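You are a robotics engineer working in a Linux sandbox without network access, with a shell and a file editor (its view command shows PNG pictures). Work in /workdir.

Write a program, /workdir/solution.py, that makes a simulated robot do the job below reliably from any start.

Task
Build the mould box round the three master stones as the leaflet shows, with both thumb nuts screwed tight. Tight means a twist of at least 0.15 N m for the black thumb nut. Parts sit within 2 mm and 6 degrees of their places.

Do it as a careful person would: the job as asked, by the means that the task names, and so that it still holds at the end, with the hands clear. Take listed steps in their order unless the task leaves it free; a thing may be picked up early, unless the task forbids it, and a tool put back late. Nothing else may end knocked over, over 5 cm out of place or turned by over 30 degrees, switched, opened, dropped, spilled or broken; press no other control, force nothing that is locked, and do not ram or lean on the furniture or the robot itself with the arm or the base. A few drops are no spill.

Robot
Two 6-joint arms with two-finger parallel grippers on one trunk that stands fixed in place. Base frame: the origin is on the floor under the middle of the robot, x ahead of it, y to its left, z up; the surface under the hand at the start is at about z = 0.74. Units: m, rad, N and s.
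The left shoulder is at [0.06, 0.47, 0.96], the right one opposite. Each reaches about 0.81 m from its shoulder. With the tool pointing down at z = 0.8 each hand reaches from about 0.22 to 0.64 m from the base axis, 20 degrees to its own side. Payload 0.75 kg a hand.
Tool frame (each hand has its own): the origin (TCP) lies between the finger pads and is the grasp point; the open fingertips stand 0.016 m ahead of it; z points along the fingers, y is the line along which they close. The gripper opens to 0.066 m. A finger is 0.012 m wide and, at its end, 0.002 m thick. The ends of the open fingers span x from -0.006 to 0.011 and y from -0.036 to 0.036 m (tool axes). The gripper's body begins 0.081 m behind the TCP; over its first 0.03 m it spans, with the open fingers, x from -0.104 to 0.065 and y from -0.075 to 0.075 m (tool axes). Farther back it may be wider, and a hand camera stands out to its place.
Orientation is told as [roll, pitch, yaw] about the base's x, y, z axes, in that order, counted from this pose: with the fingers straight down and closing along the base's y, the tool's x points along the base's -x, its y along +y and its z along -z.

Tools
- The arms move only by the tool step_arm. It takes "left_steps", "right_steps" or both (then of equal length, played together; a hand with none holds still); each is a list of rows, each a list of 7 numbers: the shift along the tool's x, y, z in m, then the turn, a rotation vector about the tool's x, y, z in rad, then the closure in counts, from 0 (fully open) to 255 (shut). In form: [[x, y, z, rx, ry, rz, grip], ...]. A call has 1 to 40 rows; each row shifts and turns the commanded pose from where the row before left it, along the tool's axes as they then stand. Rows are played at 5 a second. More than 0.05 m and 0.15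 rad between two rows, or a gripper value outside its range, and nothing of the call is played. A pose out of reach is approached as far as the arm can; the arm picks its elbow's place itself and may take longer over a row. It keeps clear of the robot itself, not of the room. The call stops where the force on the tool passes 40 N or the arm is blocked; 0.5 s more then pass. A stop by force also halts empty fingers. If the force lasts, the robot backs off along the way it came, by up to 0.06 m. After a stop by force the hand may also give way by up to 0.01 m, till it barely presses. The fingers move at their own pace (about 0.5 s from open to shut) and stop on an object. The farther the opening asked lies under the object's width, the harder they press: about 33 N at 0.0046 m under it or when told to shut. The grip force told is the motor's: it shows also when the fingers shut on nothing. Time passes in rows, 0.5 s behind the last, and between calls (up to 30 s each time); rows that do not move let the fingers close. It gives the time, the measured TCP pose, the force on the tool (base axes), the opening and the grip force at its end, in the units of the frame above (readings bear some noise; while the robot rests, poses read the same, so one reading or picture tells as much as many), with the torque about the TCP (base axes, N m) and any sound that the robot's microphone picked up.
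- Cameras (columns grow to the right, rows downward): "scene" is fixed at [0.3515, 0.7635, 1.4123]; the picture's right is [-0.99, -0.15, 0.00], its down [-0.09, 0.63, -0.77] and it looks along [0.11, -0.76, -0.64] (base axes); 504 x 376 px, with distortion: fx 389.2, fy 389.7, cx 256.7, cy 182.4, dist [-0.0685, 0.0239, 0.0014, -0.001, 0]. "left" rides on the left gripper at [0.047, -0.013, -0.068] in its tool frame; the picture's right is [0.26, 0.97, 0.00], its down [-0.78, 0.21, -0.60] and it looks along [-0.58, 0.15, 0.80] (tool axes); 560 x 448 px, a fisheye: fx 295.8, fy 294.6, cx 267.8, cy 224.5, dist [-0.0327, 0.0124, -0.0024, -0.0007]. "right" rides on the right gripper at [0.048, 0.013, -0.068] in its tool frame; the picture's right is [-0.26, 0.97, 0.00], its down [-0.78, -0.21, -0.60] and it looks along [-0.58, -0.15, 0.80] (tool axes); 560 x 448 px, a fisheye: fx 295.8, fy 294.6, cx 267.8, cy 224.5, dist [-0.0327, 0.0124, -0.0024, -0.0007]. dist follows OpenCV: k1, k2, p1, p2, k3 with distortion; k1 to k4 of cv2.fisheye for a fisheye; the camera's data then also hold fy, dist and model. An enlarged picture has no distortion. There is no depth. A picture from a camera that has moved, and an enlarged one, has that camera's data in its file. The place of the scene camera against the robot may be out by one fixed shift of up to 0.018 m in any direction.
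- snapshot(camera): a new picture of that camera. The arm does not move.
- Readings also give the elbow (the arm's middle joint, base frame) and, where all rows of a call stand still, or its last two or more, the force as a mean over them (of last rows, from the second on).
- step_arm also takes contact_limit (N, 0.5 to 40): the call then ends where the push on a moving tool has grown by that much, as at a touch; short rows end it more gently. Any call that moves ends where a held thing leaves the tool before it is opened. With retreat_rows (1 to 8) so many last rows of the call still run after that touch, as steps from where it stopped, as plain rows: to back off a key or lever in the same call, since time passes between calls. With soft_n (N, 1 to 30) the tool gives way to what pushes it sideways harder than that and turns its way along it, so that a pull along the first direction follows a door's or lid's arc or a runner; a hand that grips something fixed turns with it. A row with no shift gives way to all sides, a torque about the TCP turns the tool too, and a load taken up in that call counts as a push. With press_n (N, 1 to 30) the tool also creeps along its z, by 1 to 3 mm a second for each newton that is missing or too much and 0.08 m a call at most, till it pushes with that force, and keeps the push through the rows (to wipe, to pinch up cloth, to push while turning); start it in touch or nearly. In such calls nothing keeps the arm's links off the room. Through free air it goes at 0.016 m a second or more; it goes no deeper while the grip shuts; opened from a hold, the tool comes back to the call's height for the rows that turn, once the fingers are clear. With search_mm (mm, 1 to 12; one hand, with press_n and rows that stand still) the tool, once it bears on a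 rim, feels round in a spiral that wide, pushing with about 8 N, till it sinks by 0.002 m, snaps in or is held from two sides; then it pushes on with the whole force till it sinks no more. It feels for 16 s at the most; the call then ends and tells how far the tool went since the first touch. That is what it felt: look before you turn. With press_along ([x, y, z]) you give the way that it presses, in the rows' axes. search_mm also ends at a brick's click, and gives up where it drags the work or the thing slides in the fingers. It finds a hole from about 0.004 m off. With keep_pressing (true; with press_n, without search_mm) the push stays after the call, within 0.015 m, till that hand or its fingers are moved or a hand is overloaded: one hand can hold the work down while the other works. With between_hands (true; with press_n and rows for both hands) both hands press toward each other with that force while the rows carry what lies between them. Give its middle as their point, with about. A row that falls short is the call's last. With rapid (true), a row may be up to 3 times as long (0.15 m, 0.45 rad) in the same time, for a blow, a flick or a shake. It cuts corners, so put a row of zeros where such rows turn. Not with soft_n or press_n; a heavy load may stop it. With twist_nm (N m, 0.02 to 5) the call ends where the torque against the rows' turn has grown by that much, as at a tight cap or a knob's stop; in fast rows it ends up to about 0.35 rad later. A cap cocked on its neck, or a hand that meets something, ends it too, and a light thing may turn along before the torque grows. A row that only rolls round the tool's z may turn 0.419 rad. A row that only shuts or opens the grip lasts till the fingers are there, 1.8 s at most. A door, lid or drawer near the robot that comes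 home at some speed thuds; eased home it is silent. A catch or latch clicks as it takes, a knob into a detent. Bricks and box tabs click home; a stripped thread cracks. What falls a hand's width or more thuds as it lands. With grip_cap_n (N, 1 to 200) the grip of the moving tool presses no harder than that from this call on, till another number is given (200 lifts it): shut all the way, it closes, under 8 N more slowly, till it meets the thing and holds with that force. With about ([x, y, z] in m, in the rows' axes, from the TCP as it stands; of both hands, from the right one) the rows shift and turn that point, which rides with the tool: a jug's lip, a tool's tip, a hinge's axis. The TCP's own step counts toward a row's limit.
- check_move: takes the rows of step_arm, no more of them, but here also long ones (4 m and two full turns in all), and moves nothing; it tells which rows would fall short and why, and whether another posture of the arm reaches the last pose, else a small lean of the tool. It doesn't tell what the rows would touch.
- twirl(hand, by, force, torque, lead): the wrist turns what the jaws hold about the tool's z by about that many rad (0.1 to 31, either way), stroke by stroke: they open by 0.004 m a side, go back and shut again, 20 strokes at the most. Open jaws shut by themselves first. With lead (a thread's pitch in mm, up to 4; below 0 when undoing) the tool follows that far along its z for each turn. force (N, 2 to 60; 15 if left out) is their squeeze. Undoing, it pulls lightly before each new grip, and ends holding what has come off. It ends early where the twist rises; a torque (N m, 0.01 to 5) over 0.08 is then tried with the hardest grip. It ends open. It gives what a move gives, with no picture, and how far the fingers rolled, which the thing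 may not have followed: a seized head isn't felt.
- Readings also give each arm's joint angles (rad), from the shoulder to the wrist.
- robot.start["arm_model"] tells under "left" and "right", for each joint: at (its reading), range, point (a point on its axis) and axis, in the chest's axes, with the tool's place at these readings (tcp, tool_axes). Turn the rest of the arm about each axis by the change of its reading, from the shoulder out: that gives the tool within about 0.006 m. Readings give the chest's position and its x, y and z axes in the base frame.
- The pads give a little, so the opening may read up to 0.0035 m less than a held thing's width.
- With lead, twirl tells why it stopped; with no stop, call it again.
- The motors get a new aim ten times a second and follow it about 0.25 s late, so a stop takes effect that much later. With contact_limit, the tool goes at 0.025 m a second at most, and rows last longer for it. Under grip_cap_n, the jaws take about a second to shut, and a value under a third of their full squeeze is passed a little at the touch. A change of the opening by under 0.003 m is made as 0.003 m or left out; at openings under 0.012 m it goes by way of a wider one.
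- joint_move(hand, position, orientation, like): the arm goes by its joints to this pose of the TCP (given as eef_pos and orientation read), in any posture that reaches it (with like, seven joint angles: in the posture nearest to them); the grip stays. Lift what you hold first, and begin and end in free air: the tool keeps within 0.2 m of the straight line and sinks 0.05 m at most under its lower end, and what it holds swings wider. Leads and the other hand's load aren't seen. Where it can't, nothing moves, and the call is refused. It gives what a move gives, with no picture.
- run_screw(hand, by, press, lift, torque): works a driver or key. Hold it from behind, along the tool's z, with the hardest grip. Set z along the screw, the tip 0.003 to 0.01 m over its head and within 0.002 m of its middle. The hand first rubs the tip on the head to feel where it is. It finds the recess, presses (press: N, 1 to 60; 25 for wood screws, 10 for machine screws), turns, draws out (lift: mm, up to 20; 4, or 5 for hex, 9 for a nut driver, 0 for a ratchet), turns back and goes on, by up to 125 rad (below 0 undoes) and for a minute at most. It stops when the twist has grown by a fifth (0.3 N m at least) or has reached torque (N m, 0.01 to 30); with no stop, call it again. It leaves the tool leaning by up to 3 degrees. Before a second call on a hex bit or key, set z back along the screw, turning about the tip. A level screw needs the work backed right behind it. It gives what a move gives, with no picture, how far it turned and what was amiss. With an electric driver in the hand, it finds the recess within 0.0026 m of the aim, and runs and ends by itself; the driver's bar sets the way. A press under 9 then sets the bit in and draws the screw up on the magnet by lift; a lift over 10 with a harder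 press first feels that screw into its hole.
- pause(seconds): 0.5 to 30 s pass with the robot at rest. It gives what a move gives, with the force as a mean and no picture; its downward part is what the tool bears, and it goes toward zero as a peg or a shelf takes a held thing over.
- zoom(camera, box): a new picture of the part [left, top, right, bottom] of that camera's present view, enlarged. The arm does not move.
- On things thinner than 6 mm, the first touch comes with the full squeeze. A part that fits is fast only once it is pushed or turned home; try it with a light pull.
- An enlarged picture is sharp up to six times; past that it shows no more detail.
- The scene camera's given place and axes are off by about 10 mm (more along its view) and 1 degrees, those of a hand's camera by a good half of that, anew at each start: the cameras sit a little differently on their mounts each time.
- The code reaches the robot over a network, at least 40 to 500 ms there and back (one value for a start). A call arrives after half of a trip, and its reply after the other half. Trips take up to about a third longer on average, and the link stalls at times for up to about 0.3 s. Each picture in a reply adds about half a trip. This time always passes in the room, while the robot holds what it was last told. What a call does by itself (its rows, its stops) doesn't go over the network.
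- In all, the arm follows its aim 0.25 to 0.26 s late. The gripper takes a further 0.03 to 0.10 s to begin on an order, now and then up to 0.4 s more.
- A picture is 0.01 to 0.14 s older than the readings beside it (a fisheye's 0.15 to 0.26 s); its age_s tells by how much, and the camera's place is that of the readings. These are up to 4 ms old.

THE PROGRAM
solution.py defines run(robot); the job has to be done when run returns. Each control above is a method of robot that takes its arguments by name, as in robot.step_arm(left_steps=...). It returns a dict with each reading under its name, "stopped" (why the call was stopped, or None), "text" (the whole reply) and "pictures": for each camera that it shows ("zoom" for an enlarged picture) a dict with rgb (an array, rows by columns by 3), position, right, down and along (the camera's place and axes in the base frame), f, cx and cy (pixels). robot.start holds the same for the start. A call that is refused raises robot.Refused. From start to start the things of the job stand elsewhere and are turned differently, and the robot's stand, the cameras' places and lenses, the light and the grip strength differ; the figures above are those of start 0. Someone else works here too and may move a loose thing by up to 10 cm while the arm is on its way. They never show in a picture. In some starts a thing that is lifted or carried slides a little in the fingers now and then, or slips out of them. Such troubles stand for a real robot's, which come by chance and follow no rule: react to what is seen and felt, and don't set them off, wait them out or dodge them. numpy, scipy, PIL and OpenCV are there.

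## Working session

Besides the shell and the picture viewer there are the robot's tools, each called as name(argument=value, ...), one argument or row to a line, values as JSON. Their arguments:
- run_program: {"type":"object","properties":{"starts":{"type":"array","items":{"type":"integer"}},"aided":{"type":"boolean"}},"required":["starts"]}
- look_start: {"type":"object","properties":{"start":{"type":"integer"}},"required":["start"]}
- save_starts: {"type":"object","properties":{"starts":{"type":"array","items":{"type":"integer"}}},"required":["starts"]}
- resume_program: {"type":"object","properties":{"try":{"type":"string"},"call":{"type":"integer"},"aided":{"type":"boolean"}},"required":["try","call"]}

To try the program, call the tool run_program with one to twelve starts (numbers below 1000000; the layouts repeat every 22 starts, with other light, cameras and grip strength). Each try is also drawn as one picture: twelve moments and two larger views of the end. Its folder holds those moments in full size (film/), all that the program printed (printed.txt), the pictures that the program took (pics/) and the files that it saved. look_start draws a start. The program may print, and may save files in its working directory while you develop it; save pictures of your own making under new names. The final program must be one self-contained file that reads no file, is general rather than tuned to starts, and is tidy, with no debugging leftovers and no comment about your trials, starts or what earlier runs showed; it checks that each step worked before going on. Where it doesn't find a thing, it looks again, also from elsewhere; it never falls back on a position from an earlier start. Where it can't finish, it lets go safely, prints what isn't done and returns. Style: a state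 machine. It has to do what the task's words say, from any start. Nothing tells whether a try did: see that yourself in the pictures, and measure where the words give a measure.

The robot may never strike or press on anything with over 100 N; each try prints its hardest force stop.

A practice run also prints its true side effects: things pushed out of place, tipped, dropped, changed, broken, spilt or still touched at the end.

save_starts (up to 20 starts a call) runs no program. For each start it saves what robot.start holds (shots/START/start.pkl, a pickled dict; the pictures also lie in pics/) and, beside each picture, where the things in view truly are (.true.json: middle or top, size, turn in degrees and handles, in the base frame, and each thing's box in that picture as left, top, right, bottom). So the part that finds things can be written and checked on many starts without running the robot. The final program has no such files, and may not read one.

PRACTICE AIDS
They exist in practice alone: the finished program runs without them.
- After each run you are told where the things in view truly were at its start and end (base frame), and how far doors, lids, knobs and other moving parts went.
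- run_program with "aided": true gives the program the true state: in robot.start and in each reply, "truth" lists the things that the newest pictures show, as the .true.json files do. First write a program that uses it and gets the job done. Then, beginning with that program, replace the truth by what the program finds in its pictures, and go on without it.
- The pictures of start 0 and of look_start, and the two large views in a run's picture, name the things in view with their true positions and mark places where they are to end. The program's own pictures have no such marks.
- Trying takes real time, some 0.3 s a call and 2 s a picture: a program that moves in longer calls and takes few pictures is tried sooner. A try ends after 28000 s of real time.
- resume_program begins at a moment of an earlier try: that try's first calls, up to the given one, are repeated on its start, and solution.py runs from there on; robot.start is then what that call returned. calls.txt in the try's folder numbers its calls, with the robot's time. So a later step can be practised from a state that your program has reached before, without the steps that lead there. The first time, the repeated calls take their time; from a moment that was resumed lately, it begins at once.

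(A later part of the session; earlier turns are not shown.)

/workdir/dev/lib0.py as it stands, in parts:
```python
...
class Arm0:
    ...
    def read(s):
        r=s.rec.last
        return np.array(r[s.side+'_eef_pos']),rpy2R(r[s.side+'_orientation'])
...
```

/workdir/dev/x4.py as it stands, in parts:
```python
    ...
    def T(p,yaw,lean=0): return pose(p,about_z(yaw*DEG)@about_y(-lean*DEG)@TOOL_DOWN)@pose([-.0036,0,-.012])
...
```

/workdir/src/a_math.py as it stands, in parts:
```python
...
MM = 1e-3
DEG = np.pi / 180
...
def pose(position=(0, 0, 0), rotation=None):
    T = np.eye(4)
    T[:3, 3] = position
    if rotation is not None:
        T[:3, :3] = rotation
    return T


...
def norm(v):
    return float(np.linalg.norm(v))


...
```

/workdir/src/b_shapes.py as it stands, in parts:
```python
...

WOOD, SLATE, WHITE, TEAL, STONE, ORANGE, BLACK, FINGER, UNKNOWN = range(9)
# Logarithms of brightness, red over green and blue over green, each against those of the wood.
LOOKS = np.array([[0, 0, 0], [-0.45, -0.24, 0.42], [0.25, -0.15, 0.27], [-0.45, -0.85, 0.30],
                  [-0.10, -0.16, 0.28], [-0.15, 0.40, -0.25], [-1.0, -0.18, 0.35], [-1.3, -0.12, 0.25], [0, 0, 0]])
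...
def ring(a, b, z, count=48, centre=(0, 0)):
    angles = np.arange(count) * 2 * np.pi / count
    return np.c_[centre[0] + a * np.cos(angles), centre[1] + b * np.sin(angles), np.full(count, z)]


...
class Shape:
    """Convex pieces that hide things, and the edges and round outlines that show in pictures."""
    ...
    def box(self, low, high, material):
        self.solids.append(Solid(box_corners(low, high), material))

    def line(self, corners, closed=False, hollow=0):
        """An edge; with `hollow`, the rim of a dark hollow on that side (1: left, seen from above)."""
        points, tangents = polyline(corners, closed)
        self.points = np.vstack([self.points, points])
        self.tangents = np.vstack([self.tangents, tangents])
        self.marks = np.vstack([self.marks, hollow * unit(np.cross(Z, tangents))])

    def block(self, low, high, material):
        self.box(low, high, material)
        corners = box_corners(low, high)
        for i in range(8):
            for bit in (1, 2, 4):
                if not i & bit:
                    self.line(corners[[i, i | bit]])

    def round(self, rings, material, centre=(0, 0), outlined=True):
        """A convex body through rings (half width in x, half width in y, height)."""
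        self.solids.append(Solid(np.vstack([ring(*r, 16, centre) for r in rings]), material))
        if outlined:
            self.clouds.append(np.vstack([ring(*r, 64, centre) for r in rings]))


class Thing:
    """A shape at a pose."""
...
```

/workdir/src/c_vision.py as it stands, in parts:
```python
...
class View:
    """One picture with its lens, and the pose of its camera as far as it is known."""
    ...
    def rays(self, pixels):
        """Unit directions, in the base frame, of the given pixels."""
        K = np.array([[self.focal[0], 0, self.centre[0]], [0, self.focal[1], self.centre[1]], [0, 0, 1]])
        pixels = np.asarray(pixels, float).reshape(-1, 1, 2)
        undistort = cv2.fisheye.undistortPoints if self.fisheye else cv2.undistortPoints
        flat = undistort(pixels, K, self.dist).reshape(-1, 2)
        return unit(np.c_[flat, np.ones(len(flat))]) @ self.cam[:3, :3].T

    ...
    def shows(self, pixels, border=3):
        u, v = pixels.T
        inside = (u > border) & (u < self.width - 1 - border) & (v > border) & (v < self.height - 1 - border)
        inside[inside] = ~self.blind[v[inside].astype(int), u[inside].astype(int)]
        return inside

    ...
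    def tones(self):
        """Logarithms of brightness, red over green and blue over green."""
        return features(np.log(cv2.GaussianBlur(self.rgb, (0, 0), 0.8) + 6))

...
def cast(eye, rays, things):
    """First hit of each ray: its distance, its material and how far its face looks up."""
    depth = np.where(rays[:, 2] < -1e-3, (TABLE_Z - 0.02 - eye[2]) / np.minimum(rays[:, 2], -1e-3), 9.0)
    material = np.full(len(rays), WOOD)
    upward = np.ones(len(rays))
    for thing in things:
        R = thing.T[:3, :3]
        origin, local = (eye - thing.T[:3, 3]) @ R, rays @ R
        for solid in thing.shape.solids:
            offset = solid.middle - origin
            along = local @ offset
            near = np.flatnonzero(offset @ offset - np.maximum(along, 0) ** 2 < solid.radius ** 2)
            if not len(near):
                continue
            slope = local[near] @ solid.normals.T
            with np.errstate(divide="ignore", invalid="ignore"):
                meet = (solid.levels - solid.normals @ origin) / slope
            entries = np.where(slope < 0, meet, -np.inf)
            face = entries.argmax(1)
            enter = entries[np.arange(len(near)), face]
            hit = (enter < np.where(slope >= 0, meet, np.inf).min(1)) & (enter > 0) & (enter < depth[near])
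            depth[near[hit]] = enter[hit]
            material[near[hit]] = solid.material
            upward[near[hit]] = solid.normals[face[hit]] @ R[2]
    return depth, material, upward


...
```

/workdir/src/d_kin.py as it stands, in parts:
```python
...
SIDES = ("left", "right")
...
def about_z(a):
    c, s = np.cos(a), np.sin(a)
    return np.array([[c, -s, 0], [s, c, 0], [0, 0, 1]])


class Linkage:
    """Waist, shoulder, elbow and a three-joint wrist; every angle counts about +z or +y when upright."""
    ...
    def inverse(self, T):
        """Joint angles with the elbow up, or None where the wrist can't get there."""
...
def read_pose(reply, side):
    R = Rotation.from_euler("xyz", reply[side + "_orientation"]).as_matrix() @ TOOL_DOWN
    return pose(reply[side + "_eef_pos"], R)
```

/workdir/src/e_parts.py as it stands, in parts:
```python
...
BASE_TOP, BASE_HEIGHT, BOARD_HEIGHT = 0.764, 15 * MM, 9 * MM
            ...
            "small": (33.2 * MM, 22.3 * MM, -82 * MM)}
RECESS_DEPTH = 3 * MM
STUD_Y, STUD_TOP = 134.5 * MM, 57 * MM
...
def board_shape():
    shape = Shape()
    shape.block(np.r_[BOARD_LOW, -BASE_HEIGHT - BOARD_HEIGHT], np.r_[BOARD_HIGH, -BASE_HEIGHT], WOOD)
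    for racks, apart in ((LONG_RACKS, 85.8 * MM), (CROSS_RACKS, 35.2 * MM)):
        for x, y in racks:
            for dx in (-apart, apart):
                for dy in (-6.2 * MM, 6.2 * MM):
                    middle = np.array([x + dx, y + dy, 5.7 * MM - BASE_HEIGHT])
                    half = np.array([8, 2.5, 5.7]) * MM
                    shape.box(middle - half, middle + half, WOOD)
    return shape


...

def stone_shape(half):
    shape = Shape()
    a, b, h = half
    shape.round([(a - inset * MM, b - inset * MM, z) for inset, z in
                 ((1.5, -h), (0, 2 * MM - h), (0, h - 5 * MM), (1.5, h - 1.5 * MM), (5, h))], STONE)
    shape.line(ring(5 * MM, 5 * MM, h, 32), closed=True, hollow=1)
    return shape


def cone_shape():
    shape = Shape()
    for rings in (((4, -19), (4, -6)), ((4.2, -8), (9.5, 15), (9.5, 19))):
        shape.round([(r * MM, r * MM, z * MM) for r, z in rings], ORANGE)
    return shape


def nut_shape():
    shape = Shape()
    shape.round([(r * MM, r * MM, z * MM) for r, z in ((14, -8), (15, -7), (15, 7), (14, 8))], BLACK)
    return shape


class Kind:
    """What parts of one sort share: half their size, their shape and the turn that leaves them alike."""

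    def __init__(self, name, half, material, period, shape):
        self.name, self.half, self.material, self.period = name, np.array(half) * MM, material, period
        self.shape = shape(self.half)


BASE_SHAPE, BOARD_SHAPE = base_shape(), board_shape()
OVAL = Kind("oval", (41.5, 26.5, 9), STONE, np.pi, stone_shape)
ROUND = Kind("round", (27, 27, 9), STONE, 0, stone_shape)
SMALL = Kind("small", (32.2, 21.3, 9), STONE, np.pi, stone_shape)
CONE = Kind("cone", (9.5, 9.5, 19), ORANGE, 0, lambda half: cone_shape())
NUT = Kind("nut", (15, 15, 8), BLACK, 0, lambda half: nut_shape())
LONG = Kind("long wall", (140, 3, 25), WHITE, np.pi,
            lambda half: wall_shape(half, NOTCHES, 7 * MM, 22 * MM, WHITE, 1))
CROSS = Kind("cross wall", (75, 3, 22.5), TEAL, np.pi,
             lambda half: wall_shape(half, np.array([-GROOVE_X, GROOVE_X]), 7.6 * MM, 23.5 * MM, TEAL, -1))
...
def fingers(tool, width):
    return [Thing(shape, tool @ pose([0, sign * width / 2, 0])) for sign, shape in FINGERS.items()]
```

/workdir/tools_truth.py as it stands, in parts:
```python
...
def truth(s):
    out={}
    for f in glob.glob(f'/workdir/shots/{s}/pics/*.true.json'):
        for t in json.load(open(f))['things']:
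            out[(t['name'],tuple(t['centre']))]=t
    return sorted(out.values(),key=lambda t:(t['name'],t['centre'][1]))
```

View /workdir/pics/m1.png

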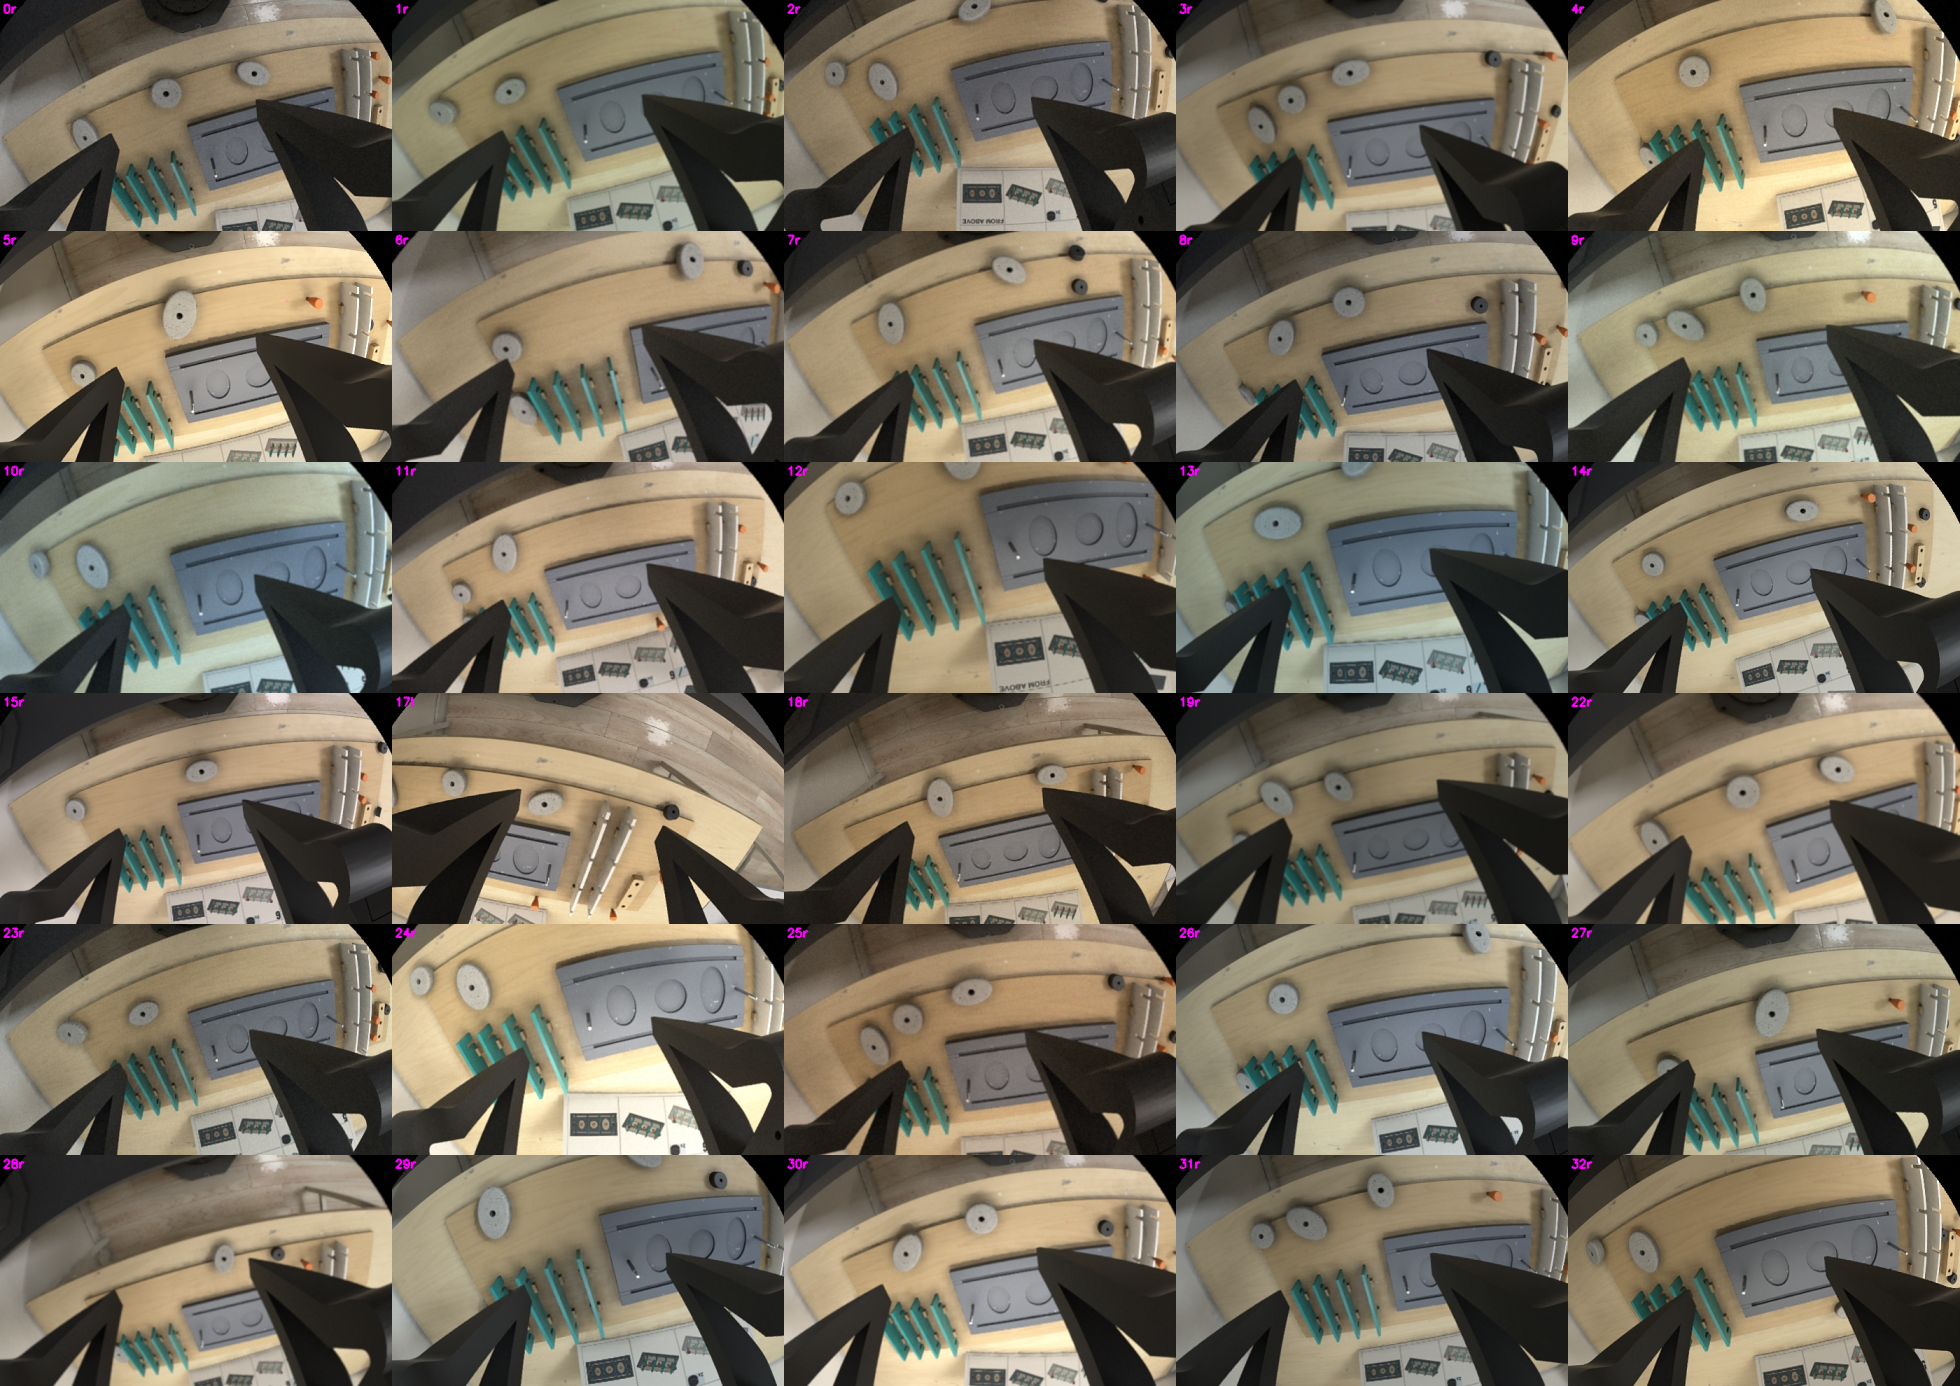

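```bash
cd /workdir; python3 - <<'E'
import re
s=open('src/e_parts.py').read()
s=s.replace('RECESS_DEPTH = 3 * MM','RECESS_DEPTH = 5 * MM')
a=s.index('def stone_shape'); b=s.index('class Kind')
s=s[:a]+'''def stone_shape(half):
    shape = Shape()
    a, b, h = half
    shape.round([(a - inset * MM, b - inset * MM, z * MM) for inset, z in
                 ((1, -9), (0, -7.5), (0, 3.7), (0.25, 5.7), (0.8, 7.4), (1.7, 8.6), (2.7, 9))], STONE)
    shape.line(ring(4.75 * MM, 4.75 * MM, h - 0.3 * MM, 32), closed=True, hollow=1)
    return shape


def cone_shape():
    shape = Shape()
    for rings in (((3.7, -19), (4.3, -18.3), (4.3, -5)), ((6, -6.3), (9.4, 8.3), (9.4, 18.4), (8.8, 19))):
        shape.round([(r * MM, r * MM, z * MM) for r, z in rings], ORANGE)
    return shape


def nut_shape():
    shape = Shape()
    shape.round([(r * MM, r * MM, z * MM) for r, z in ((14.1, -8), (15, -7.1), (15, 7.1), (14.1, 8))], BLACK)
    for z in (-8, 8):
        shape.line(ring(3.35 * MM, 3.35 * MM, z * MM, 24), closed=True, hollow=1)
    return shape


'''+s[b:]
s=s.replace('(41.5, 26.5, 9)','(41.7, 26.7, 9)').replace('(27, 27, 9)','(27.25, 27.25, 9)').replace('(32.2, 21.3, 9)','(32.3, 21.4, 9)')
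s=s.replace('''                    shape.box(middle - half, middle + half, WOOD)
    return shape''','''                    shape.box(middle - half, middle + half, WOOD)
    shape.block(np.array([-5.5, 321, -15]) * MM, np.array([104.5, 349, 4]) * MM, WOOD)
    return shape''')
open('src/e_parts.py','w').write(s)
s=open('src/b_shapes.py').read()
s=s.replace('ring(*r, 16, centre)','ring(*r, 32, centre)')
s=s.replace('WOOD, SLATE, WHITE, TEAL, STONE, ORANGE, BLACK, FINGER, UNKNOWN = range(9)','WOOD, TABLE, SLATE, WHITE, TEAL, STONE, ORANGE, BLACK, FINGER, UNKNOWN = range(10)').replace('LOOKS = np.array([[0, 0, 0], ','LOOKS = np.array([[0, 0, 0], [0, 0, 0], ')
open('src/b_shapes.py','w').write(s)
s=open('src/c_vision.py').read()
s=s.replace('np.full(len(rays), WOOD)','np.full(len(rays), TABLE)')
open('src/c_vision.py','w').write(s)
E
cat > dev/tr.py <<'E'
sys.path.insert(0,'/workdir'); import tools_truth
NAMES={'oval master stone':OVAL,'round master stone':ROUND,'small master stone':SMALL,'orange sprue cone':CONE,'black thumb nut':NUT,'long white wall':LONG,'teal cross wall':CROSS}
def true_parts(s):
    seen={}
    for x in tools_truth.truth(s%22)+tools_truth.truth(s%22+22): seen[(x['name'],tuple(np.round(x['centre'],2)))]=x
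    out=[]
    for x in seen.values():
        if x['name'] in NAMES:
            k=NAMES[x['name']]
            if any(o[0] is k and norm(o[1][:3,3]-x['centre'])<.01 for o in out): continue
            out.append((k,pose(x['centre'],about_z((x['yaw']+(90 if k.material==STONE else 0))*DEG)),x['tilt']))
        if 'base' in x['name']: B=pose([*x['centre'][:2],BASE_TOP])
    return B,out
E
cat > dev/v2.py <<'E'
exec(open('/workdir/dev/load.py').read()); exec(open('/workdir/dev/tr.py').read())
S=pickle.load(open('/workdir/dev/s1.pkl','rb'))
stats={m:[] for m in range(9)}; within={m:[] for m in range(9)}; side_={m:[] for m in range(9)}
for s,side,cam,tool,b in S:
    st=pickle.load(open(f'/workdir/shots/{s}/start.pkl','rb')); v=View(st['pictures'][side],cam)
    B,P=true_parts(s)
    sc=[Thing(BASE_SHAPE,B),Thing(BOARD_SHAPE,B)]+[Thing(k.shape,T) for k,T,t in P if t<3]+fingers(tool,.066)
    px=np.stack(np.meshgrid(np.arange(0,560,2),np.arange(0,330,2)),-1); sh=px.shape[:2]; px=px.reshape(-1,2)
    r=v.rays(px); d,m,u=cast(cam[:3,3],r,sc); p=cam[:3,3]+r*d[:,None]
    m[(m==TABLE)&((np.abs(p[:,1]-B[1,3])>.45)|(p[:,0]<.25)|(p[:,0]>B[0,3]+.15))]=UNKNOWN; m[~v.shows(px.astype(float))]=UNKNOWN
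    t=v.tones[px[:,1],px[:,0]]
    def sel(k): return cv2.erode((m==k).reshape(sh).astype(np.uint8),np.ones((3,3))).ravel()>0
    w=np.median(t[sel(WOOD)],0)
    for k in range(9):
        for D,cond in((stats,u>.7),(side_,u<.7)):
            e=sel(k)&cond
            if e.sum()>3:
                D[k].append(np.median(t[e],0)-w)
                if D is stats: within[k].append(np.percentile(t[e],[10,90],axis=0)-np.median(t[e],0))
for k,n in enumerate('WOOD, TABLE, SLATE, WHITE, TEAL, STONE, ORANGE, BLACK, FINGER'.split(', ')):
    if stats[k]: print(n,'top',len(stats[k]),np.median(stats[k],0),'sd',np.std(stats[k],0),'within',np.median(within[k],0).ravel())
    if side_[k]: print('    side',len(side_[k]),np.median(side_[k],0),'sd',np.std(side_[k],0))
E
python3 dev/v2.py
```

```text
WOOD top 78 [ 0.002 -0.     0.   ] sd [0.001 0.    0.   ] within [-0.297 -0.016 -0.032  0.161  0.015  0.035]
    side 78 [-0.423  0.048 -0.071] sd [0.114 0.017 0.023]
TABLE top 78 [ 0.089 -0.046  0.071] sd [0.106 0.009 0.017] within [-0.33  -0.028 -0.03   0.164  0.014  0.062]
SLATE top 78 [-0.161 -0.161  0.301] sd [0.081 0.006 0.01 ] within [-0.263 -0.012 -0.012  0.095  0.01   0.015]
    side 67 [-0.725 -0.111  0.232] sd [0.167 0.015 0.017]
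WHITE top 75 [ 0.36  -0.12   0.215] sd [0.07  0.011 0.014] within [-0.17  -0.007 -0.017  0.065  0.011  0.01 ]
    side 78 [-0.13  -0.079  0.148] sd [0.093 0.009 0.015]
TEAL top 48 [-0.23  -0.677  0.214] sd [0.08  0.091 0.01 ] within [-0.159 -0.162 -0.014  0.089  0.05   0.009]
    side 59 [-0.585 -0.675  0.176] sd [0.098 0.137 0.016]
STONE top 67 [ 0.032 -0.117  0.202] sd [0.081 0.004 0.007] within [-0.09  -0.006 -0.008  0.048  0.006  0.007]
    side 66 [-0.273 -0.097  0.177] sd [0.129 0.009 0.014]
ORANGE top 63 [-0.042  0.315 -0.193] sd [0.356 0.068 0.075] within [-0.216 -0.014 -0.053  0.041  0.036  0.022]
    side 66 [-0.732  0.431 -0.412] sd [0.283 0.077 0.101]
BLACK top 60 [-0.574 -0.138  0.253] sd [0.369 0.012 0.01 ] within [-0.342 -0.011 -0.033  0.052  0.023  0.012]
    side 56 [-1.45  -0.033  0.075] sd [0.251 0.029 0.054]
    side 78 [-1.262 -0.084  0.158] sd [0.098 0.015 0.014]
```

```bash
cd /workdir; cat dev/x2.py dev/x2a.py; head -c 1500 runs/012_start4/printed.txt; cat dev/x1.py | head -30
```

```text
import pickle
def run(robot):
    rng=np.random.default_rng(0); log=[]
    links={s:Linkage(robot.start,s) for s in SIDES}; cal=Calibration(links)
    arms={s:Arm(robot.start,s,links[s],cal) for s in SIDES}
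    def take(r):
        for a in arms.values(): a.take(r)
    for s,sg in zip(SIDES,(1,-1)):
        take(robot.joint_move(hand=s,position=[0.38,0.25*sg,0.98],orientation=[0,0,0])); arms[s].aim=pose([0.38,0.25*sg,0.98],TOOL_DOWN)
    def go(paths,tag):
        rows={s:arms[s].rows_through(paths[s]) for s in SIDES}; n=max(map(len,rows.values()))
        for s in SIDES: rows[s]+=[[0,0,0,0,0,0,0]]*(n-len(rows[s]))
        q0={s:arms[s].q.copy() for s in SIDES}
        r=robot.step_arm(**{s+'_steps':rows[s] for s in SIDES}); take(r)
        log.append((tag,q0,{s:paths[s][-1] for s in SIDES},{s:arms[s].q.copy() for s in SIDES}))
    for k in range(10):
        q={}
        for s,sg in zip(SIDES,(1,-1)):
            while True:
                T=pose([rng.uniform(.35,.58),sg*rng.uniform(.16,.35),rng.uniform(.90,.92)],rot([rng.uniform(-.4,.4),-rng.uniform(0,.6),0])@about_z(rng.uniform(-1,1))@TOOL_DOWN)
                q[s]=links[s].inverse(T)
                if q[s] is not None and q[s][2]>0.4 and q[s][4]>0.5 and links[s].inverse(shifted(T,[0,0,.03])) is not None:break
        go({s:np.linspace(arms[s].q,q[s],20)[1:] for s in SIDES},'long')
        for i in range(4): go({s:[q[s]] for s in SIDES},f'fix{i}')
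        T={s:links[s].forward(q[s]) for s in SIDES}
        go({s:[links[s].inverse(shifted(T[s],[0,0,-d])) for d in (.004,.008,.012)] for s in SIDES},'down')
        go({s:[links[s].inverse(shifted(T[s],[0,0,d])) for d in (0,.012)] for s in SIDES},'up')
    pickle.dump((robot.start['arm_model'],log),open('log.pkl','wb'))
exec(open('/workdir/dev/load.py').read())
n=sys.argv[1]
for f in sorted(glob.glob(f'/workdir/runs/{n}_*/log.pkl')):
  am,log=pickle.load(open(f,'rb'))
  for s in SIDES:
    K=Linkage({'arm_model':am,'chest position':[0,0,.96]},s)
    for tag in dict.fromkeys(l[0] for l in log):
        L=[l for l in log if l[0]==tag]
        e=np.array([l[3][s]-l[2][s] for l in L])*1e3; c=np.array([between(K.forward(l[2][s]),K.forward(l[3][s])) for l in L])*1e3
        sg=np.array([np.sign(l[2][s]-l[1][s]) for l in L])
        print(f[-15:-8],s[0],'%5s'%tag,'jrms',np.sqrt((e**2).mean(0)).round(1),'over',(e*sg).mean(0).round(1),'cart',np.sqrt((c**2).mean(0)).round(1))
import pickle
def run(robot):
    log=[]; rng=np.random.default_rng(0)
    K={s:Linkage(robot.start,s) for s in SIDES}; cmd={}
    for s,sg in zip(SIDES,(1,-1)):
        r=robot.joint_move(hand=s,position=[0.48,0.2*sg,0.95],orientation=[0,-0.3,0]); cmd[s]=pose([0.48,0.2*sg,0.95],about_y(-0.3)@TOOL_DOWN)
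    qc={s:K[s].inverse(cmd[s]) for s in SIDES}
    def go(q,n,hold,tag,sides=SIDES):
        kw={}
        for s in sides:
            rows=[]
            for i in range(1,n+1):
                T=K[s].forward(qc[s]+(q[s]-qc[s])*i/n); d=inv(cmd[s])@T; cmd[s]=T
                rows.append([*map(float,d[:3,3]),*map(float,rotvec(d[:3,:3])),0])
            kw[s+'_steps']=rows+[[0,0,0,0,0,0,0]]*hold; qc[s]=q[s].copy()
        r=robot.step_arm(**kw); log.append((tag,dict(qc),r))
    for i in range(6): log.append(('pause',dict(qc),robot.pause(seconds=0.5)))
    for n in (1,2,5):
        for i in range(6): go(qc,0,n,f'hold{n}')
    for i in range(6): log.append(('pause',dict(qc),robot.pause(seconds=2)))
    for j in (0,1,2):
        for i in range(14): go({s:qc[s]+np.eye(6)[j]*(0.001 if j==0 else 0.003) for s in SIDES},1,0,f'ramp{j}')
    for i in range(8): go({s:qc[s]+np.eye(6)[0]*0.002 for s in SIDES},1,0,'leftonly',['left'])
    pickle.dump((robot.start['arm_model'],log),open('log.pkl','wb'))
```

```bash
cd /workdir; python3 dev/x2a.py 012 | head -30; cat runs/014_start4/printed.txt | grep -v '^\(base\|fingers\)' | cut -c1-150 | head -70
```

```text
_start1 l  long jrms [2.2 2.1 3.  3.1 1.9 4.7] over [-0.6 -0.4 -1.8 -1.2  0.3 -0.4] cart [0.9 0.7 1.3 1.9 3.7 1.9]
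_start1 l  fix0 jrms [1.2 1.5 2.9 4.  2.8 4.3] over [-0.   0.  -0.2 -0.8  1.6 -2.7] cart [0.8 0.7 0.9 2.7 3.1 1.9]
_start1 l  fix1 jrms [1.1 0.6 2.3 3.5 2.1 3.8] over [-0.4 -0.2 -0.9 -0.2  0.4 -2.3] cart [0.7 0.5 0.4 2.2 2.1 2.8]
_start1 l  fix2 jrms [0.7 0.8 1.4 2.1 2.9 3.8] over [-0.1  0.5  0.   0.9  0.9 -1.2] cart [0.4 0.3 0.5 1.8 2.6 2.9]
_start1 l  fix3 jrms [0.8 1.3 2.4 3.5 2.4 4.2] over [-0.1  0.4  0.7  1.3  1.7  1.6] cart [0.8 0.5 0.8 1.9 4.1 1.8]
_start1 l  down jrms [1.  2.3 4.  3.1 3.6 3.3] over [-0.6  1.4 -1.3 -1.  -0.1 -0.2] cart [0.5 0.6 0.5 1.8 2.  2. ]
_start1 l    up jrms [1.  2.6 4.2 2.1 3.4 3.5] over [-0.5  0.2 -1.9  1.2 -0.5 -1.7] cart [1.1 0.5 0.8 1.4 3.2 3.6]
_start1 r  long jrms [2.4 2.6 2.9 3.9 3.  5.3] over [ 0.3  0.6 -1.  -0.6  1.5 -1.8] cart [0.9 0.5 1.1 2.7 3.9 2.4]
_start1 r  fix0 jrms [1.9 3.3 3.4 3.1 1.3 5.2] over [-1.   0.1 -0.7 -0.2  0.7 -1.6] cart [0.9 0.5 1.4 2.8 3.3 2.3]
_start1 r  fix1 jrms [1.3 2.9 2.5 4.1 2.7 5.5] over [-0.6  0.2 -2.1 -0.3  0.9 -3.1] cart [0.8 0.4 1.4 2.8 3.7 3. ]
_start1 r  fix2 jrms [1.7 2.3 2.6 4.1 3.6 5.4] over [-1.  -1.7 -1.6 -1.1  0.7 -1.3] cart [0.7 0.6 1.2 3.3 2.3 2.7]
_start1 r  fix3 jrms [1.5 2.9 2.8 3.4 3.5 5.6] over [-1.2  0.  -2.4 -0.1  0.3 -3.4] cart [0.8 0.4 0.7 2.7 1.8 3.2]
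_start1 r  down jrms [1.6 6.1 7.8 3.8 4.8 6.7] over [-1.1  5.7 -7.2  0.7 -3.  -1.5] cart [1.4 0.4 0.8 2.3 2.5 3.6]
_start1 r    up jrms [1.8 4.2 5.6 3.  3.7 4.9] over [-1.2 -2.4  1.5  2.   0.7  0.8] cart [0.8 0.7 1.1 1.7 3.3 3.6]
_start4 l  long jrms [1.6 4.5 4.6 3.3 3.3 5.3] over [ 0.2 -2.8  0.1  0.8  1.3  1.2] cart [1.  0.9 1.9 2.2 2.6 3. ]
_start4 l  fix0 jrms [2.6 3.2 3.8 4.5 2.7 8.9] over [-0.2 -2.5 -1.9 -2.3  0.3 -6.4] cart [0.9 0.7 1.2 1.8 3.7 4.5]
_start4 l  fix1 jrms [2.1 3.8 5.2 3.7 4.7 7. ] over [-1.2  0.1 -1.9 -1.   2.8 -4.5] cart [0.8 0.8 1.1 3.2 3.  3.7]
_start4 l  fix2 jrms [1.1 2.9 4.6 3.5 3.5 5.1] over [-0.3 -2.2 -3.1  0.1 -1.2 -3.9] cart [0.6 0.8 0.6 2.1 2.2 2.9]
_start4 l  fix3 jrms [1.7 2.6 2.4 4.4 2.7 6.4] over [-0.4 -1.9 -1.5 -0.4  0.6 -3.5] cart [0.6 0.6 1.1 1.9 2.1 3.1]
_start4 l  down jrms [1.6 3.3 5.9 2.9 4.  5.3] over [-0.4  0.5 -0.2  0.6  1.2  1.6] cart [1.2 0.8 0.7 1.7 2.  3.5]
_start4 l    up jrms [2.4 4.5 4.5 4.8 3.9 8. ] over [-1.3 -3.7  0.2  0.3 -0.3 -2.8] cart [0.8 0.8 2.1 1.5 3.7 3.4]
_start4 r  long jrms [2.6 3.3 3.4 3.3 3.6 4.9] over [-0.4  0.5  0.7  0.6  0.1 -2.6] cart [0.8 0.9 1.5 2.6 3.1 1.3]
_start4 r  fix0 jrms [2.5 2.  3.6 2.9 3.4 4.8] over [-1.9 -0.7  0.8 -1.2 -0.7 -2.4] cart [0.6 0.9 1.4 1.7 2.8 1.9]
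_start4 r  fix1 jrms [2.  3.  2.6 4.3 2.9 6.2] over [-1.1  1.  -1.  -2.7  1.6 -3.7] cart [0.7 0.5 1.1 2.4 3.7 3. ]
_start4 r  fix2 jrms [1.7 2.7 4.1 3.7 4.2 5.2] over [-0.8  1.1  0.7 -2.   0.7 -1.9] cart [0.8 0.5 1.6 3.  3.3 2.9]
_start4 r  fix3 jrms [1.3 1.9 4.5 3.6 3.6 3.6] over [-0.7  1.2 -1.1 -0.2  0.2 -1.8] cart [0.6 0.7 1.2 2.6 2.9 2.3]
_start4 r  down jrms [2.2 2.  3.8 4.4 3.5 6.2] over [-1.1  0.4 -0.2  1.8 -0.3  2.1] cart [0.7 0.5 0.6 2.7 2.4 2.2]
_start4 r    up jrms [3.4 3.2 5.  4.2 4.  5.3] over [-1.6  1.4 -2.   1.8 -0.6  1. ] cart [0.9 1.1 0.8 2.5 2.7 2.5]
left 575 0.70 [10.6 12.2  0.2 -2.9  2.3 -0.5] [ 0.4641  0.0182 -0.0176]
right 550 0.66 [  3.2 -14.6  -1.5   1.7   1.1  -0.7] [ 0.4628  0.01   -0.0112]
left 680 0.66 [ 0.2  0.2  0.1 -0.  -0.1 -0. ] [ 0.4627  0.0098 -0.0081]
right 784 0.62 [-0.8  2.5  0.5  0.   0.3 -0.1] [0.4654 0.0105 0.0027]
left 537 0.65 [-0.1 -0.6  0.1 -0.1  0.  -0.1] [0.4657 0.0104 0.0015]
right 572 0.62 [ 0.2  1.2  0.2 -0.2  0.1 -0.1] [0.4656 0.0108 0.0011]
left 794 0.67 [-0.2  0.3 -0.  -0.1  0.2 -0.1] [0.4658 0.0104 0.0007]
right 785 0.55 [-0.2  0.2 -0.4  0.2  0.   0. ] [0.4662 0.0108 0.0016]
stone
   go right [ 0.2 -0.1  1.1  4.7 -0.5  0.2] w 65.9 F [-0.6  1.8 -2.5] 
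   go right [-0.6 -0.5 -0.2  0.5 -0.8  0.2] w 65.9 F [ 2.4  1.6 -0.3] 
   go right [-0.5  0.1 -0.4  0.3 -1.1  3.6] w 65.9 F [-6.1 -6.  -0.4] 
   grip 53.2 23.4
   go right [-1.   0.3 -0.1  2.4  2.5  0.2] w 53.2 F [-1.7 -0.4 -3.1] 
   go right [ 0.  -1.2 -0.8 -3.6 -2.9 -1.9] w 53.2 F [12.2 13.5  1.5] 
   go right [ 0.4 -1.2 -3.8 -2.5  1.6  1.9] w 53.2 F [14.3 16.4 -2.2] 
   go right [ 1.2  1.5  5.7  4.1 -1.7 -0.2] w 53.2 F [-13.2 -14.2   1.4] 
   grip 65.9 0.1
   go right [ 0.7  0.5 -0.8 -0.6  2.2 -2.4] w 65.9 F [14.4 16.5 -1. ] 
   go right [-0.6 -1.2  2.1 -2.8  3.  -0.5] w 65.9 F [-14.  -14.6  -5.8] 
   go right [ 0.3 -0.7  0.2 -1.2 -0.9  2.8] w 65.9 F [8.2 3.3 4.2] 
cone
   go left [ 1.1 -0.9  0.8  1.8 -0.3  0. ] w 44.9 F [ 1.6  1.8 -0.9] 
   go left [ 2.3  0.5  3.5  0.4 -8.   7.1] w 44.9 F [-2.   2.   0.4] 
   go left [ 3.2 -2.5  1.4 -5.9 -3.1  0.4] w 44.9 F [ 3.1 -2.5 -1.5] 
   grip 17.5 22.6
   go left [-0.9  1.3 -1.  -0.2  4.6  3.8] w 17.5 F [-4.9  1.3 -5.6] 
   go left [ 0.2  0.5  2.2  0.1  0.2 -1. ] w 17.5 F [-9.7 10.4 -4.3] 
   go left [ 0.1 -0.5  2.1 -4.9 -0.7 -3.5] w 17.6 F [-7.7  6.9 -2.1] 
   go left [  2.3  -3.4  15.3 -21.6 -16.6  -4.8] w 17.6 F [-6.   6.   3.7] 
   grip 39.6 0.1
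   go left [ 0.9  0.5 -2.8  1.4  1.8  2. ] w 39.6 F [ 14.2 -15.9   0.1] 
   go left [ 0.7  0.   0.6 -3.1 -1.6 -0.2] w 39.6 F [ 15.8 -15.1   4.3] 
wall
   go left [ 0.8  0.6 -0.6  2.5 -0.1  0.4] w 29.5 F [ 2.  -0.2 -3.7] 
   go left [-0.3  0.1  2.  -1.  -0.3 -2. ] w 29.5 F [ 1.6 -1.8 -1.7] 
   go left [ 1.8  0.4  1.4 -3.5 -5.3  5. ] w 29.5 F [-2.9  2.8 -0.9] 
   grip 5.5 22.6
   go left [-0.3 -0.8 -4.   0.6  7.1 -2.2] w 5.5 F [ 1.7 -2.7 -3.5] 
   go left [-0.2 -0.8  3.3 -0.8  2.1 -0.1] w 5.5 F [-9.1  8.6 -3.6] 
   go left [-0.7  0.7 -1.4  1.3  3.3 -4.2] w 5.5 F [-7.2  7.5 -3.6] 
   go left [-1.  -1.6  6.2 -4.3 -1.4 -1. ] w 5.5 F [-11.3  12.8   0. ] 
   grip 20.4 0.1
   go left [ 0.6  0.2 -3.1  4.5  2.2  2.2] w 20.4 F [ 0.1 -0.6 -3.2] 
   go left [ 1.3 -0.6 -0.4  2.5  1.7  0.2] w 20.4 F [-1.1  0.3 -3. ] 
nut
   go left [ 2.9 -2.  -0.9  2.7 -1.3  1. ] w 55.4 F [ 9.6 -2.2 -1.1] 
   go left [ 1.8 -1.5  1.3 -2.  -1.9  1.4] w 55.4 F [-1.  -0.1 -1.5] 
   go left [ 1.4 -0.2  0.2  1.7 -5.2 -0.6] w 55.4 F [-5.8  0.  -0.7] 
   grip 28.8 23.0
   go left [-0.7  0.5 -0.2 -2.3  1.3  0.9] w 28.8 F [ 2.1 -2.4 -2.8] 
   go left [ 1.1  0.9  3.2 -0.5 -0.8  2.3] w 28.8 F [-14.1  10.9  -5.2] 
   go left [ 0.2  0.3 -0.3  1.9  3.2 -1.5] w 28.8 F [-6.4  4.3 -3.6] 
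   go left [ 1.4 -0.4  1.6 -0.9  0.3 -2.3] w 28.8 F [ 8.  -7.  -0.2] 
t: 230.9
left_eef_pos: [0.4646, 0.1385, 0.8116]
left_orientation: [0.042, -0.004, 2.569]
left_force: [-3.4, 3.1, 3.2]
left_mean force: [-4.04, 3.91, 3.39]
left_ft_torque: [-0.02, -0.06, 0.02]
left_width: 0.0659
left_finger_force: 0.1
left_joint angles: [0.67, 0.761, 0.0, 1.239, 0.045, 1.141, -3.063]
left_elbow: [0.2562, 0.3151, 1.1358]
right_eef_pos: [0.2955, -0.3994, 0.998]
right_orientation: [0.031, -0.007, 0.248]
right_force: [0.2, 0.0, -0.5]
right_mean force: [0.3, 0.02, -0.05]
right_ft_torque: [0.01, 0.01, 0.0]
right_width: 0.0659
```

```bash
cd /workdir; cat > dev/x1b.py <<'E'
exec(open('/workdir/dev/load.py').read())
am,log=pickle.load(open(glob.glob('/workdir/runs/010_start4/log.pkl')[0],'rb'))
K={s:Linkage({'arm_model':am,'chest position':[0,0,.96]},s) for s in SIDES}
q0=None
for tag,qc,r in log:
    s='left'; T=read_pose(r,s); q=K[s].inverse(T)
    if q0 is None: q0=q; c0=qc[s]; p0=T[:3,3]
    print('%6s %5.1f'%(tag,r['t']),'cmd',((qc[s]-c0)*1e3)[:3].round(0),'q',((q-q0)*1e3)[:3].round(1),'err',((q-qc[s])*1e3).round(0),((T[:3,3]-p0)*1e3).round(1))
E
python3 dev/x1b.py | awk 'NR%1==0' | sed -n '1,2p;6,8p;12p;18p;24,80p'; ls runs/010_start4 runs/009_start4 runs/011_start4; cat dev/x1a.py
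```

```text
runs/009_start4:
calls.txt
film
film.png
log.pkl
pics
printed.txt
solution.py

runs/010_start4:
calls.txt
film
film.png
log.pkl
pics
printed.txt
solution.py

runs/011_start4:
calls.txt
film
film.png
log.pkl
pics
printed.txt
solution.py
exec(open('/workdir/dev/load.py').read())
am,log=pickle.load(open(f'/workdir/runs/011_start4/log.pkl','rb'))
K={s:Linkage({'arm_model':am,'chest position':[0,0,.96]},s) for s in SIDES}
T0={s:read_pose(log[0][2],s) for s in SIDES}
for tag,c,r in log:
    o=f'{tag:7s}'
    for s in SIDES:
        q=np.array(r[s+'_joint angles'])[USED_JOINTS]*K[s].signs
        o+=' |'+' '.join('%4.0f'%v for v in (q-c[s])*1e3)+' :'+' '.join('%5.1f'%v for v in (read_pose(r,s)[:3,3]-T0[s][:3,3])*1e3)
    print(o)Traceback (most recent call last):
  File "/workdir/dev/x1b.py", line 5, in <module>
    for tag,qc,r in log:
        ^^^^^^^^
ValueError: not enough values to unpack (expected 3, got 2)
```

```bash
cd /workdir; python3 dev/x1a.py | sed -n '1,2p;6,8p;12p;18p;24,80p' | cut -c1-115
```

```text
pause   |  -2    5   -2   -9    9    7 :  0.0   0.0   0.0 |   2   17   -6    6   12   -2 :  0.0   0.0   0.0
pause   |  -2    7   -0   -9    9    7 :  0.0   0.1  -0.6 |   2   17   -4    6   12   -2 : -0.1  -0.2  -0.3
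pause   |   0    7   -0   -9    9    7 :  0.4   0.7  -1.9 |   2   19   -2    6   12   -2 : -0.3  -0.9  -1.2
hold1   |   0    8    1   -9    9    7 :  0.4   0.7  -2.1 |   2   19   -2    6   12   -2 : -0.3  -1.0  -1.3
hold1   |   0    8    1   -9    9    7 :  0.4   0.8  -2.2 |   2   19   -2    6   12   -2 : -0.3  -1.0  -1.4
hold1   |   0    8    1   -9    7    7 :  0.0   0.9  -2.9 |   2   19   -0    6   10   -2 : -0.1  -1.2  -1.8
hold2   |   0   10    1   -8    7    7 :  0.3   1.1  -3.7 |  -0   19    1    4    7   -2 :  0.1  -1.4  -2.6
hold5   |   0   12    3   -8    7    7 :  0.2   1.3  -5.0 |  -0   19    3    4    5   -2 :  0.1  -1.9  -3.1
pause   |   0   14    3   -8    7    7 :  0.2   1.4  -5.3 |  -1   19    3    4    5   -2 :  0.3  -2.0  -3.0
pause   |   1   14    3   -8    7    7 :  0.2   1.5  -5.5 |  -1   19    3    4    5   -2 :  0.3  -2.0  -3.1
pause   |   1   14    3   -8    5    7 :  0.2   1.7  -5.8 |  -1   19    3    4    3   -2 :  0.3  -2.1  -3.1
pause   |   1   14    3   -8    5    7 :  0.2   1.7  -6.0 |  -1   19    3    4    3   -2 :  0.3  -2.1  -3.1
pause   |   1   14    3   -8    5    7 :  0.2   1.8  -6.2 |  -1   19    5    4    3   -2 :  0.4  -2.1  -3.1
pause   |   1   14    3   -8    5    7 :  0.2   1.8  -6.3 |  -1   19    5    4    3   -2 :  0.4  -2.1  -3.1
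ramp0   |   0   15    3   -8    5    9 :  0.4   2.0  -6.3 |  -2   19    5    4    3   -2 :  0.4  -2.1  -3.1
ramp0   |  -1   15    3   -8    5    9 :  0.5   2.0  -6.3 |  -3   19    5    4    3   -2 :  0.3  -2.1  -3.3
ramp0   |  -2   15    3   -8    5    9 :  0.6   2.0  -6.3 |  -1   19    5    4    3    0 : -0.5  -1.3  -3.3
ramp0   |  -3   15    3    1    5   -4 :  1.9   2.9  -5.7 |  -2   19    5    4    3    0 : -0.5  -1.2  -3.3
ramp0   |  -4   15    3    1    2   -4 :  2.2   2.7  -5.8 |  -1   19    5    4    2    0 : -0.9  -0.2  -3.4
ramp0   |  -5   15    3   -1    2   -4 :  2.1   2.6  -5.9 |  -2   19    5    4    2    0 : -1.0  -0.1  -3.5
ramp0   |  -4   15    3   -1    3   -0 :  2.1   3.2  -6.1 |  -3   19    7    4    2    0 : -1.0  -0.1  -3.5
ramp0   |  -5   15    3   -1    3   -0 :  2.2   3.3  -6.0 |  -4   19    7    4    2    0 : -1.1  -0.1  -3.6
ramp0   |  -4   15    3   -1    3   -0 :  2.5   3.8  -6.3 |  -3   17    7    4   -0    0 : -1.6   0.7  -3.6
ramp0   |  -3   15    3   -2    3    3 :  2.9   4.6  -6.4 |  -4   17    7    4   -0    0 : -1.6   0.8  -3.6
ramp0   |  -3   15    3   -2    3    3 :  3.3   5.0  -6.4 |  -4   17    7    4   -0    0 : -2.2   1.8  -3.6
ramp0   |  -2   15    3   -2    3    5 :  3.8   5.5  -6.5 |  -3   17    7    4   -0    0 : -2.3   1.9  -3.6
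ramp0   |  -1   15    3   -2    3    7 :  4.2   6.2  -6.4 |  -2   17    7    4   -0    2 : -2.9   2.9  -3.7
ramp0   |   0   17    5   -2    2    9 :  4.5   7.3  -7.1 |  -3   17    7    4    5   -2 : -3.7   2.4  -3.9
ramp1   |   0   14    5   -2    2    3 :  4.4   7.5  -7.3 |  -2   14    5    4    7   -3 : -3.8   2.7  -3.7
ramp1   |   0   11    5   -2    2    3 :  4.3   7.6  -7.5 |  -2   13    5    4    3   -3 : -3.6   3.2  -3.5
ramp1   |   0    8    5   -2    2    3 :  4.3   7.7  -7.6 |  -2   10    5    2    2   -2 : -3.1   3.4  -3.4
ramp1   |   0    5    5   -4    3    3 :  4.1   7.6  -7.8 |  -2    7    8    2   -4    0 : -2.8   3.1  -4.1
ramp1   |   0    2    5   -4    3    3 :  4.1   7.6  -7.9 |  -2    4    8    4   -4    0 : -3.2   3.3  -4.4
ramp1   |   0    1    5   -4   -0    3 :  4.6   7.3  -8.2 |  -2    1   10    4   -7    0 : -3.5   3.7  -5.1
ramp1   |   0    3    7   -6    3    3 :  3.7   7.6 -11.3 |  -2   -1   12    4   -4    0 : -4.0   3.4  -6.5
ramp1   |   0    2    7   -6    3    3 :  3.7   7.7 -12.3 |  -2    0   12    4   -4    0 : -4.3   3.1  -7.7
ramp1   |   0    0    7   -6   -0    3 :  3.9   7.5 -12.8 |  -2   -3   12    4   -4    0 : -4.5   3.1  -8.6
ramp1   |   0    6    7   -1    5    3 :  3.8   8.6 -17.8 |   2    4   12    1   -0    4 : -5.5   3.2 -13.8
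ramp1   |   0    5    7   -1    3    3 :  3.8   8.5 -17.9 |   2    3   12    4   -2    4 : -5.4   3.7 -13.8
ramp1   |   0    5    7   -2    3    3 :  3.6   8.5 -20.4 |   2    2   12   -1   -2    5 : -5.0   3.0 -15.3
ramp1   |   0    4    5   -2    3    3 :  3.6   8.4 -20.8 |   2    2   12    2   -2    5 : -5.3   3.5 -16.9
ramp1   |   0    6    5   -2    3    3 :  3.5   8.5 -23.0 |   2   -1   12    2   -4    5 : -5.2   3.6 -17.4
ramp2   |   0    6    2   -2    3    3 :  3.5   8.5 -23.2 |   2    6    9    2    2    5 : -6.2   3.0 -20.5
ramp2   |   0    8   -1   -2    3    3 :  3.4   8.3 -23.9 |   2    6    6    2    2    4 : -6.3   2.9 -20.6
ramp2   |   0    8   -4   -2    3    3 :  3.4   8.3 -24.1 |   2    6    5    2    2    4 : -6.5   2.5 -21.1
ramp2   |   0    8   -5   -4    7    3 :  2.7   9.0 -25.1 |   2    6    8    2   -2    4 : -7.6   2.1 -23.1
ramp2   |   0   10   -8   -4    7    3 :  2.4   9.1 -25.5 |   2    6    5    1   -2    4 : -7.6   1.1 -23.4
ramp2   |   0   10    1   -4    2    3 :  0.6  10.4 -29.0 |   2    6    2    4   -0    2 : -8.1   1.4 -23.6
ramp2   |   0   10    1   -4   -0    3 : -0.3  10.9 -30.4 |  -0    8    3    4   -0    2 : -8.6   0.9 -24.8
ramp2   |   0   10    2   -4   -0    3 : -1.2  11.3 -31.7 |  -0    8    3    6   -2    2 : -9.4   0.7 -26.3
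ramp2   |   0   10   -1   -6   -0    3 : -1.4  11.4 -31.9 |  -0    8    6    2   -2    4 :-10.4  -0.5 -27.4
ramp2   |   0   10   -3    1   -0    2 : -1.0  12.3 -32.4 |  -0    8    4    4   -2    4 :-11.1  -0.6 -28.4
ramp2   |   0   10   -4   -1    5    2 : -2.0  13.2 -32.9 |  -0    8    3    4   -2    4 :-11.6  -1.0 -29.0
ramp2   |   0   12   -5   -1    5    2 : -2.3  13.3 -33.4 |  -0    8    4    4   -2    4 :-12.1  -1.7 -30.1
ramp2   |   0   12   -5   -1    5    2 : -3.4  14.0 -34.9 |  -0    8    1    4   -2    4 :-12.3  -1.8 -30.3
ramp2   |   0   12   -4   -1    3    2 : -4.2  14.4 -36.2 |  -0    8    5    4   -2    4 :-13.7  -3.0 -32.6
leftonly |  -1   12   -4   -1    3    3 : -3.9  15.1 -36.3 |  -0    8    5    1   -2    4 :-13.6  -3.3 -32.7
leftonly |  -3   12   -4   -1    3    5 : -3.9  15.3 -36.5 |  -0    8    5    1   -2    4 :-13.7  -3.4 -32.8
leftonly |  -3   12   -4   -2    5    3 : -3.9  16.3 -36.9 |   2   10    5    1   -2    4 :-13.7  -3.4 -33.0
leftonly |  -3   12   -4   -2    7    3 : -3.8  17.1 -36.8 |   2   10    6    1   -2    4 :-13.8  -3.4 -33.1
leftonly |  -3   13   -2   -2    7    3 : -3.3  17.8 -37.1 |   2   10    6    1   -2    4 :-14.0  -3.4 -33.0
leftonly |  -2   13   -2   -2    5    3 : -2.5  19.1 -37.5 |   2   10    6    1   -2    4 :-14.0  -3.4 -33.1
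leftonly |  -2   13   -2   -2    5    7 : -2.2  19.9 -37.7 |   2   10    6    1   -0    4 :-14.1  -3.4 -33.2
leftonly |  -2   13   -1   -2    5    7 : -1.5  20.5 -38.0 |   2   10    6    1   -0    4 :-14.1  -3.4 -33.3
```

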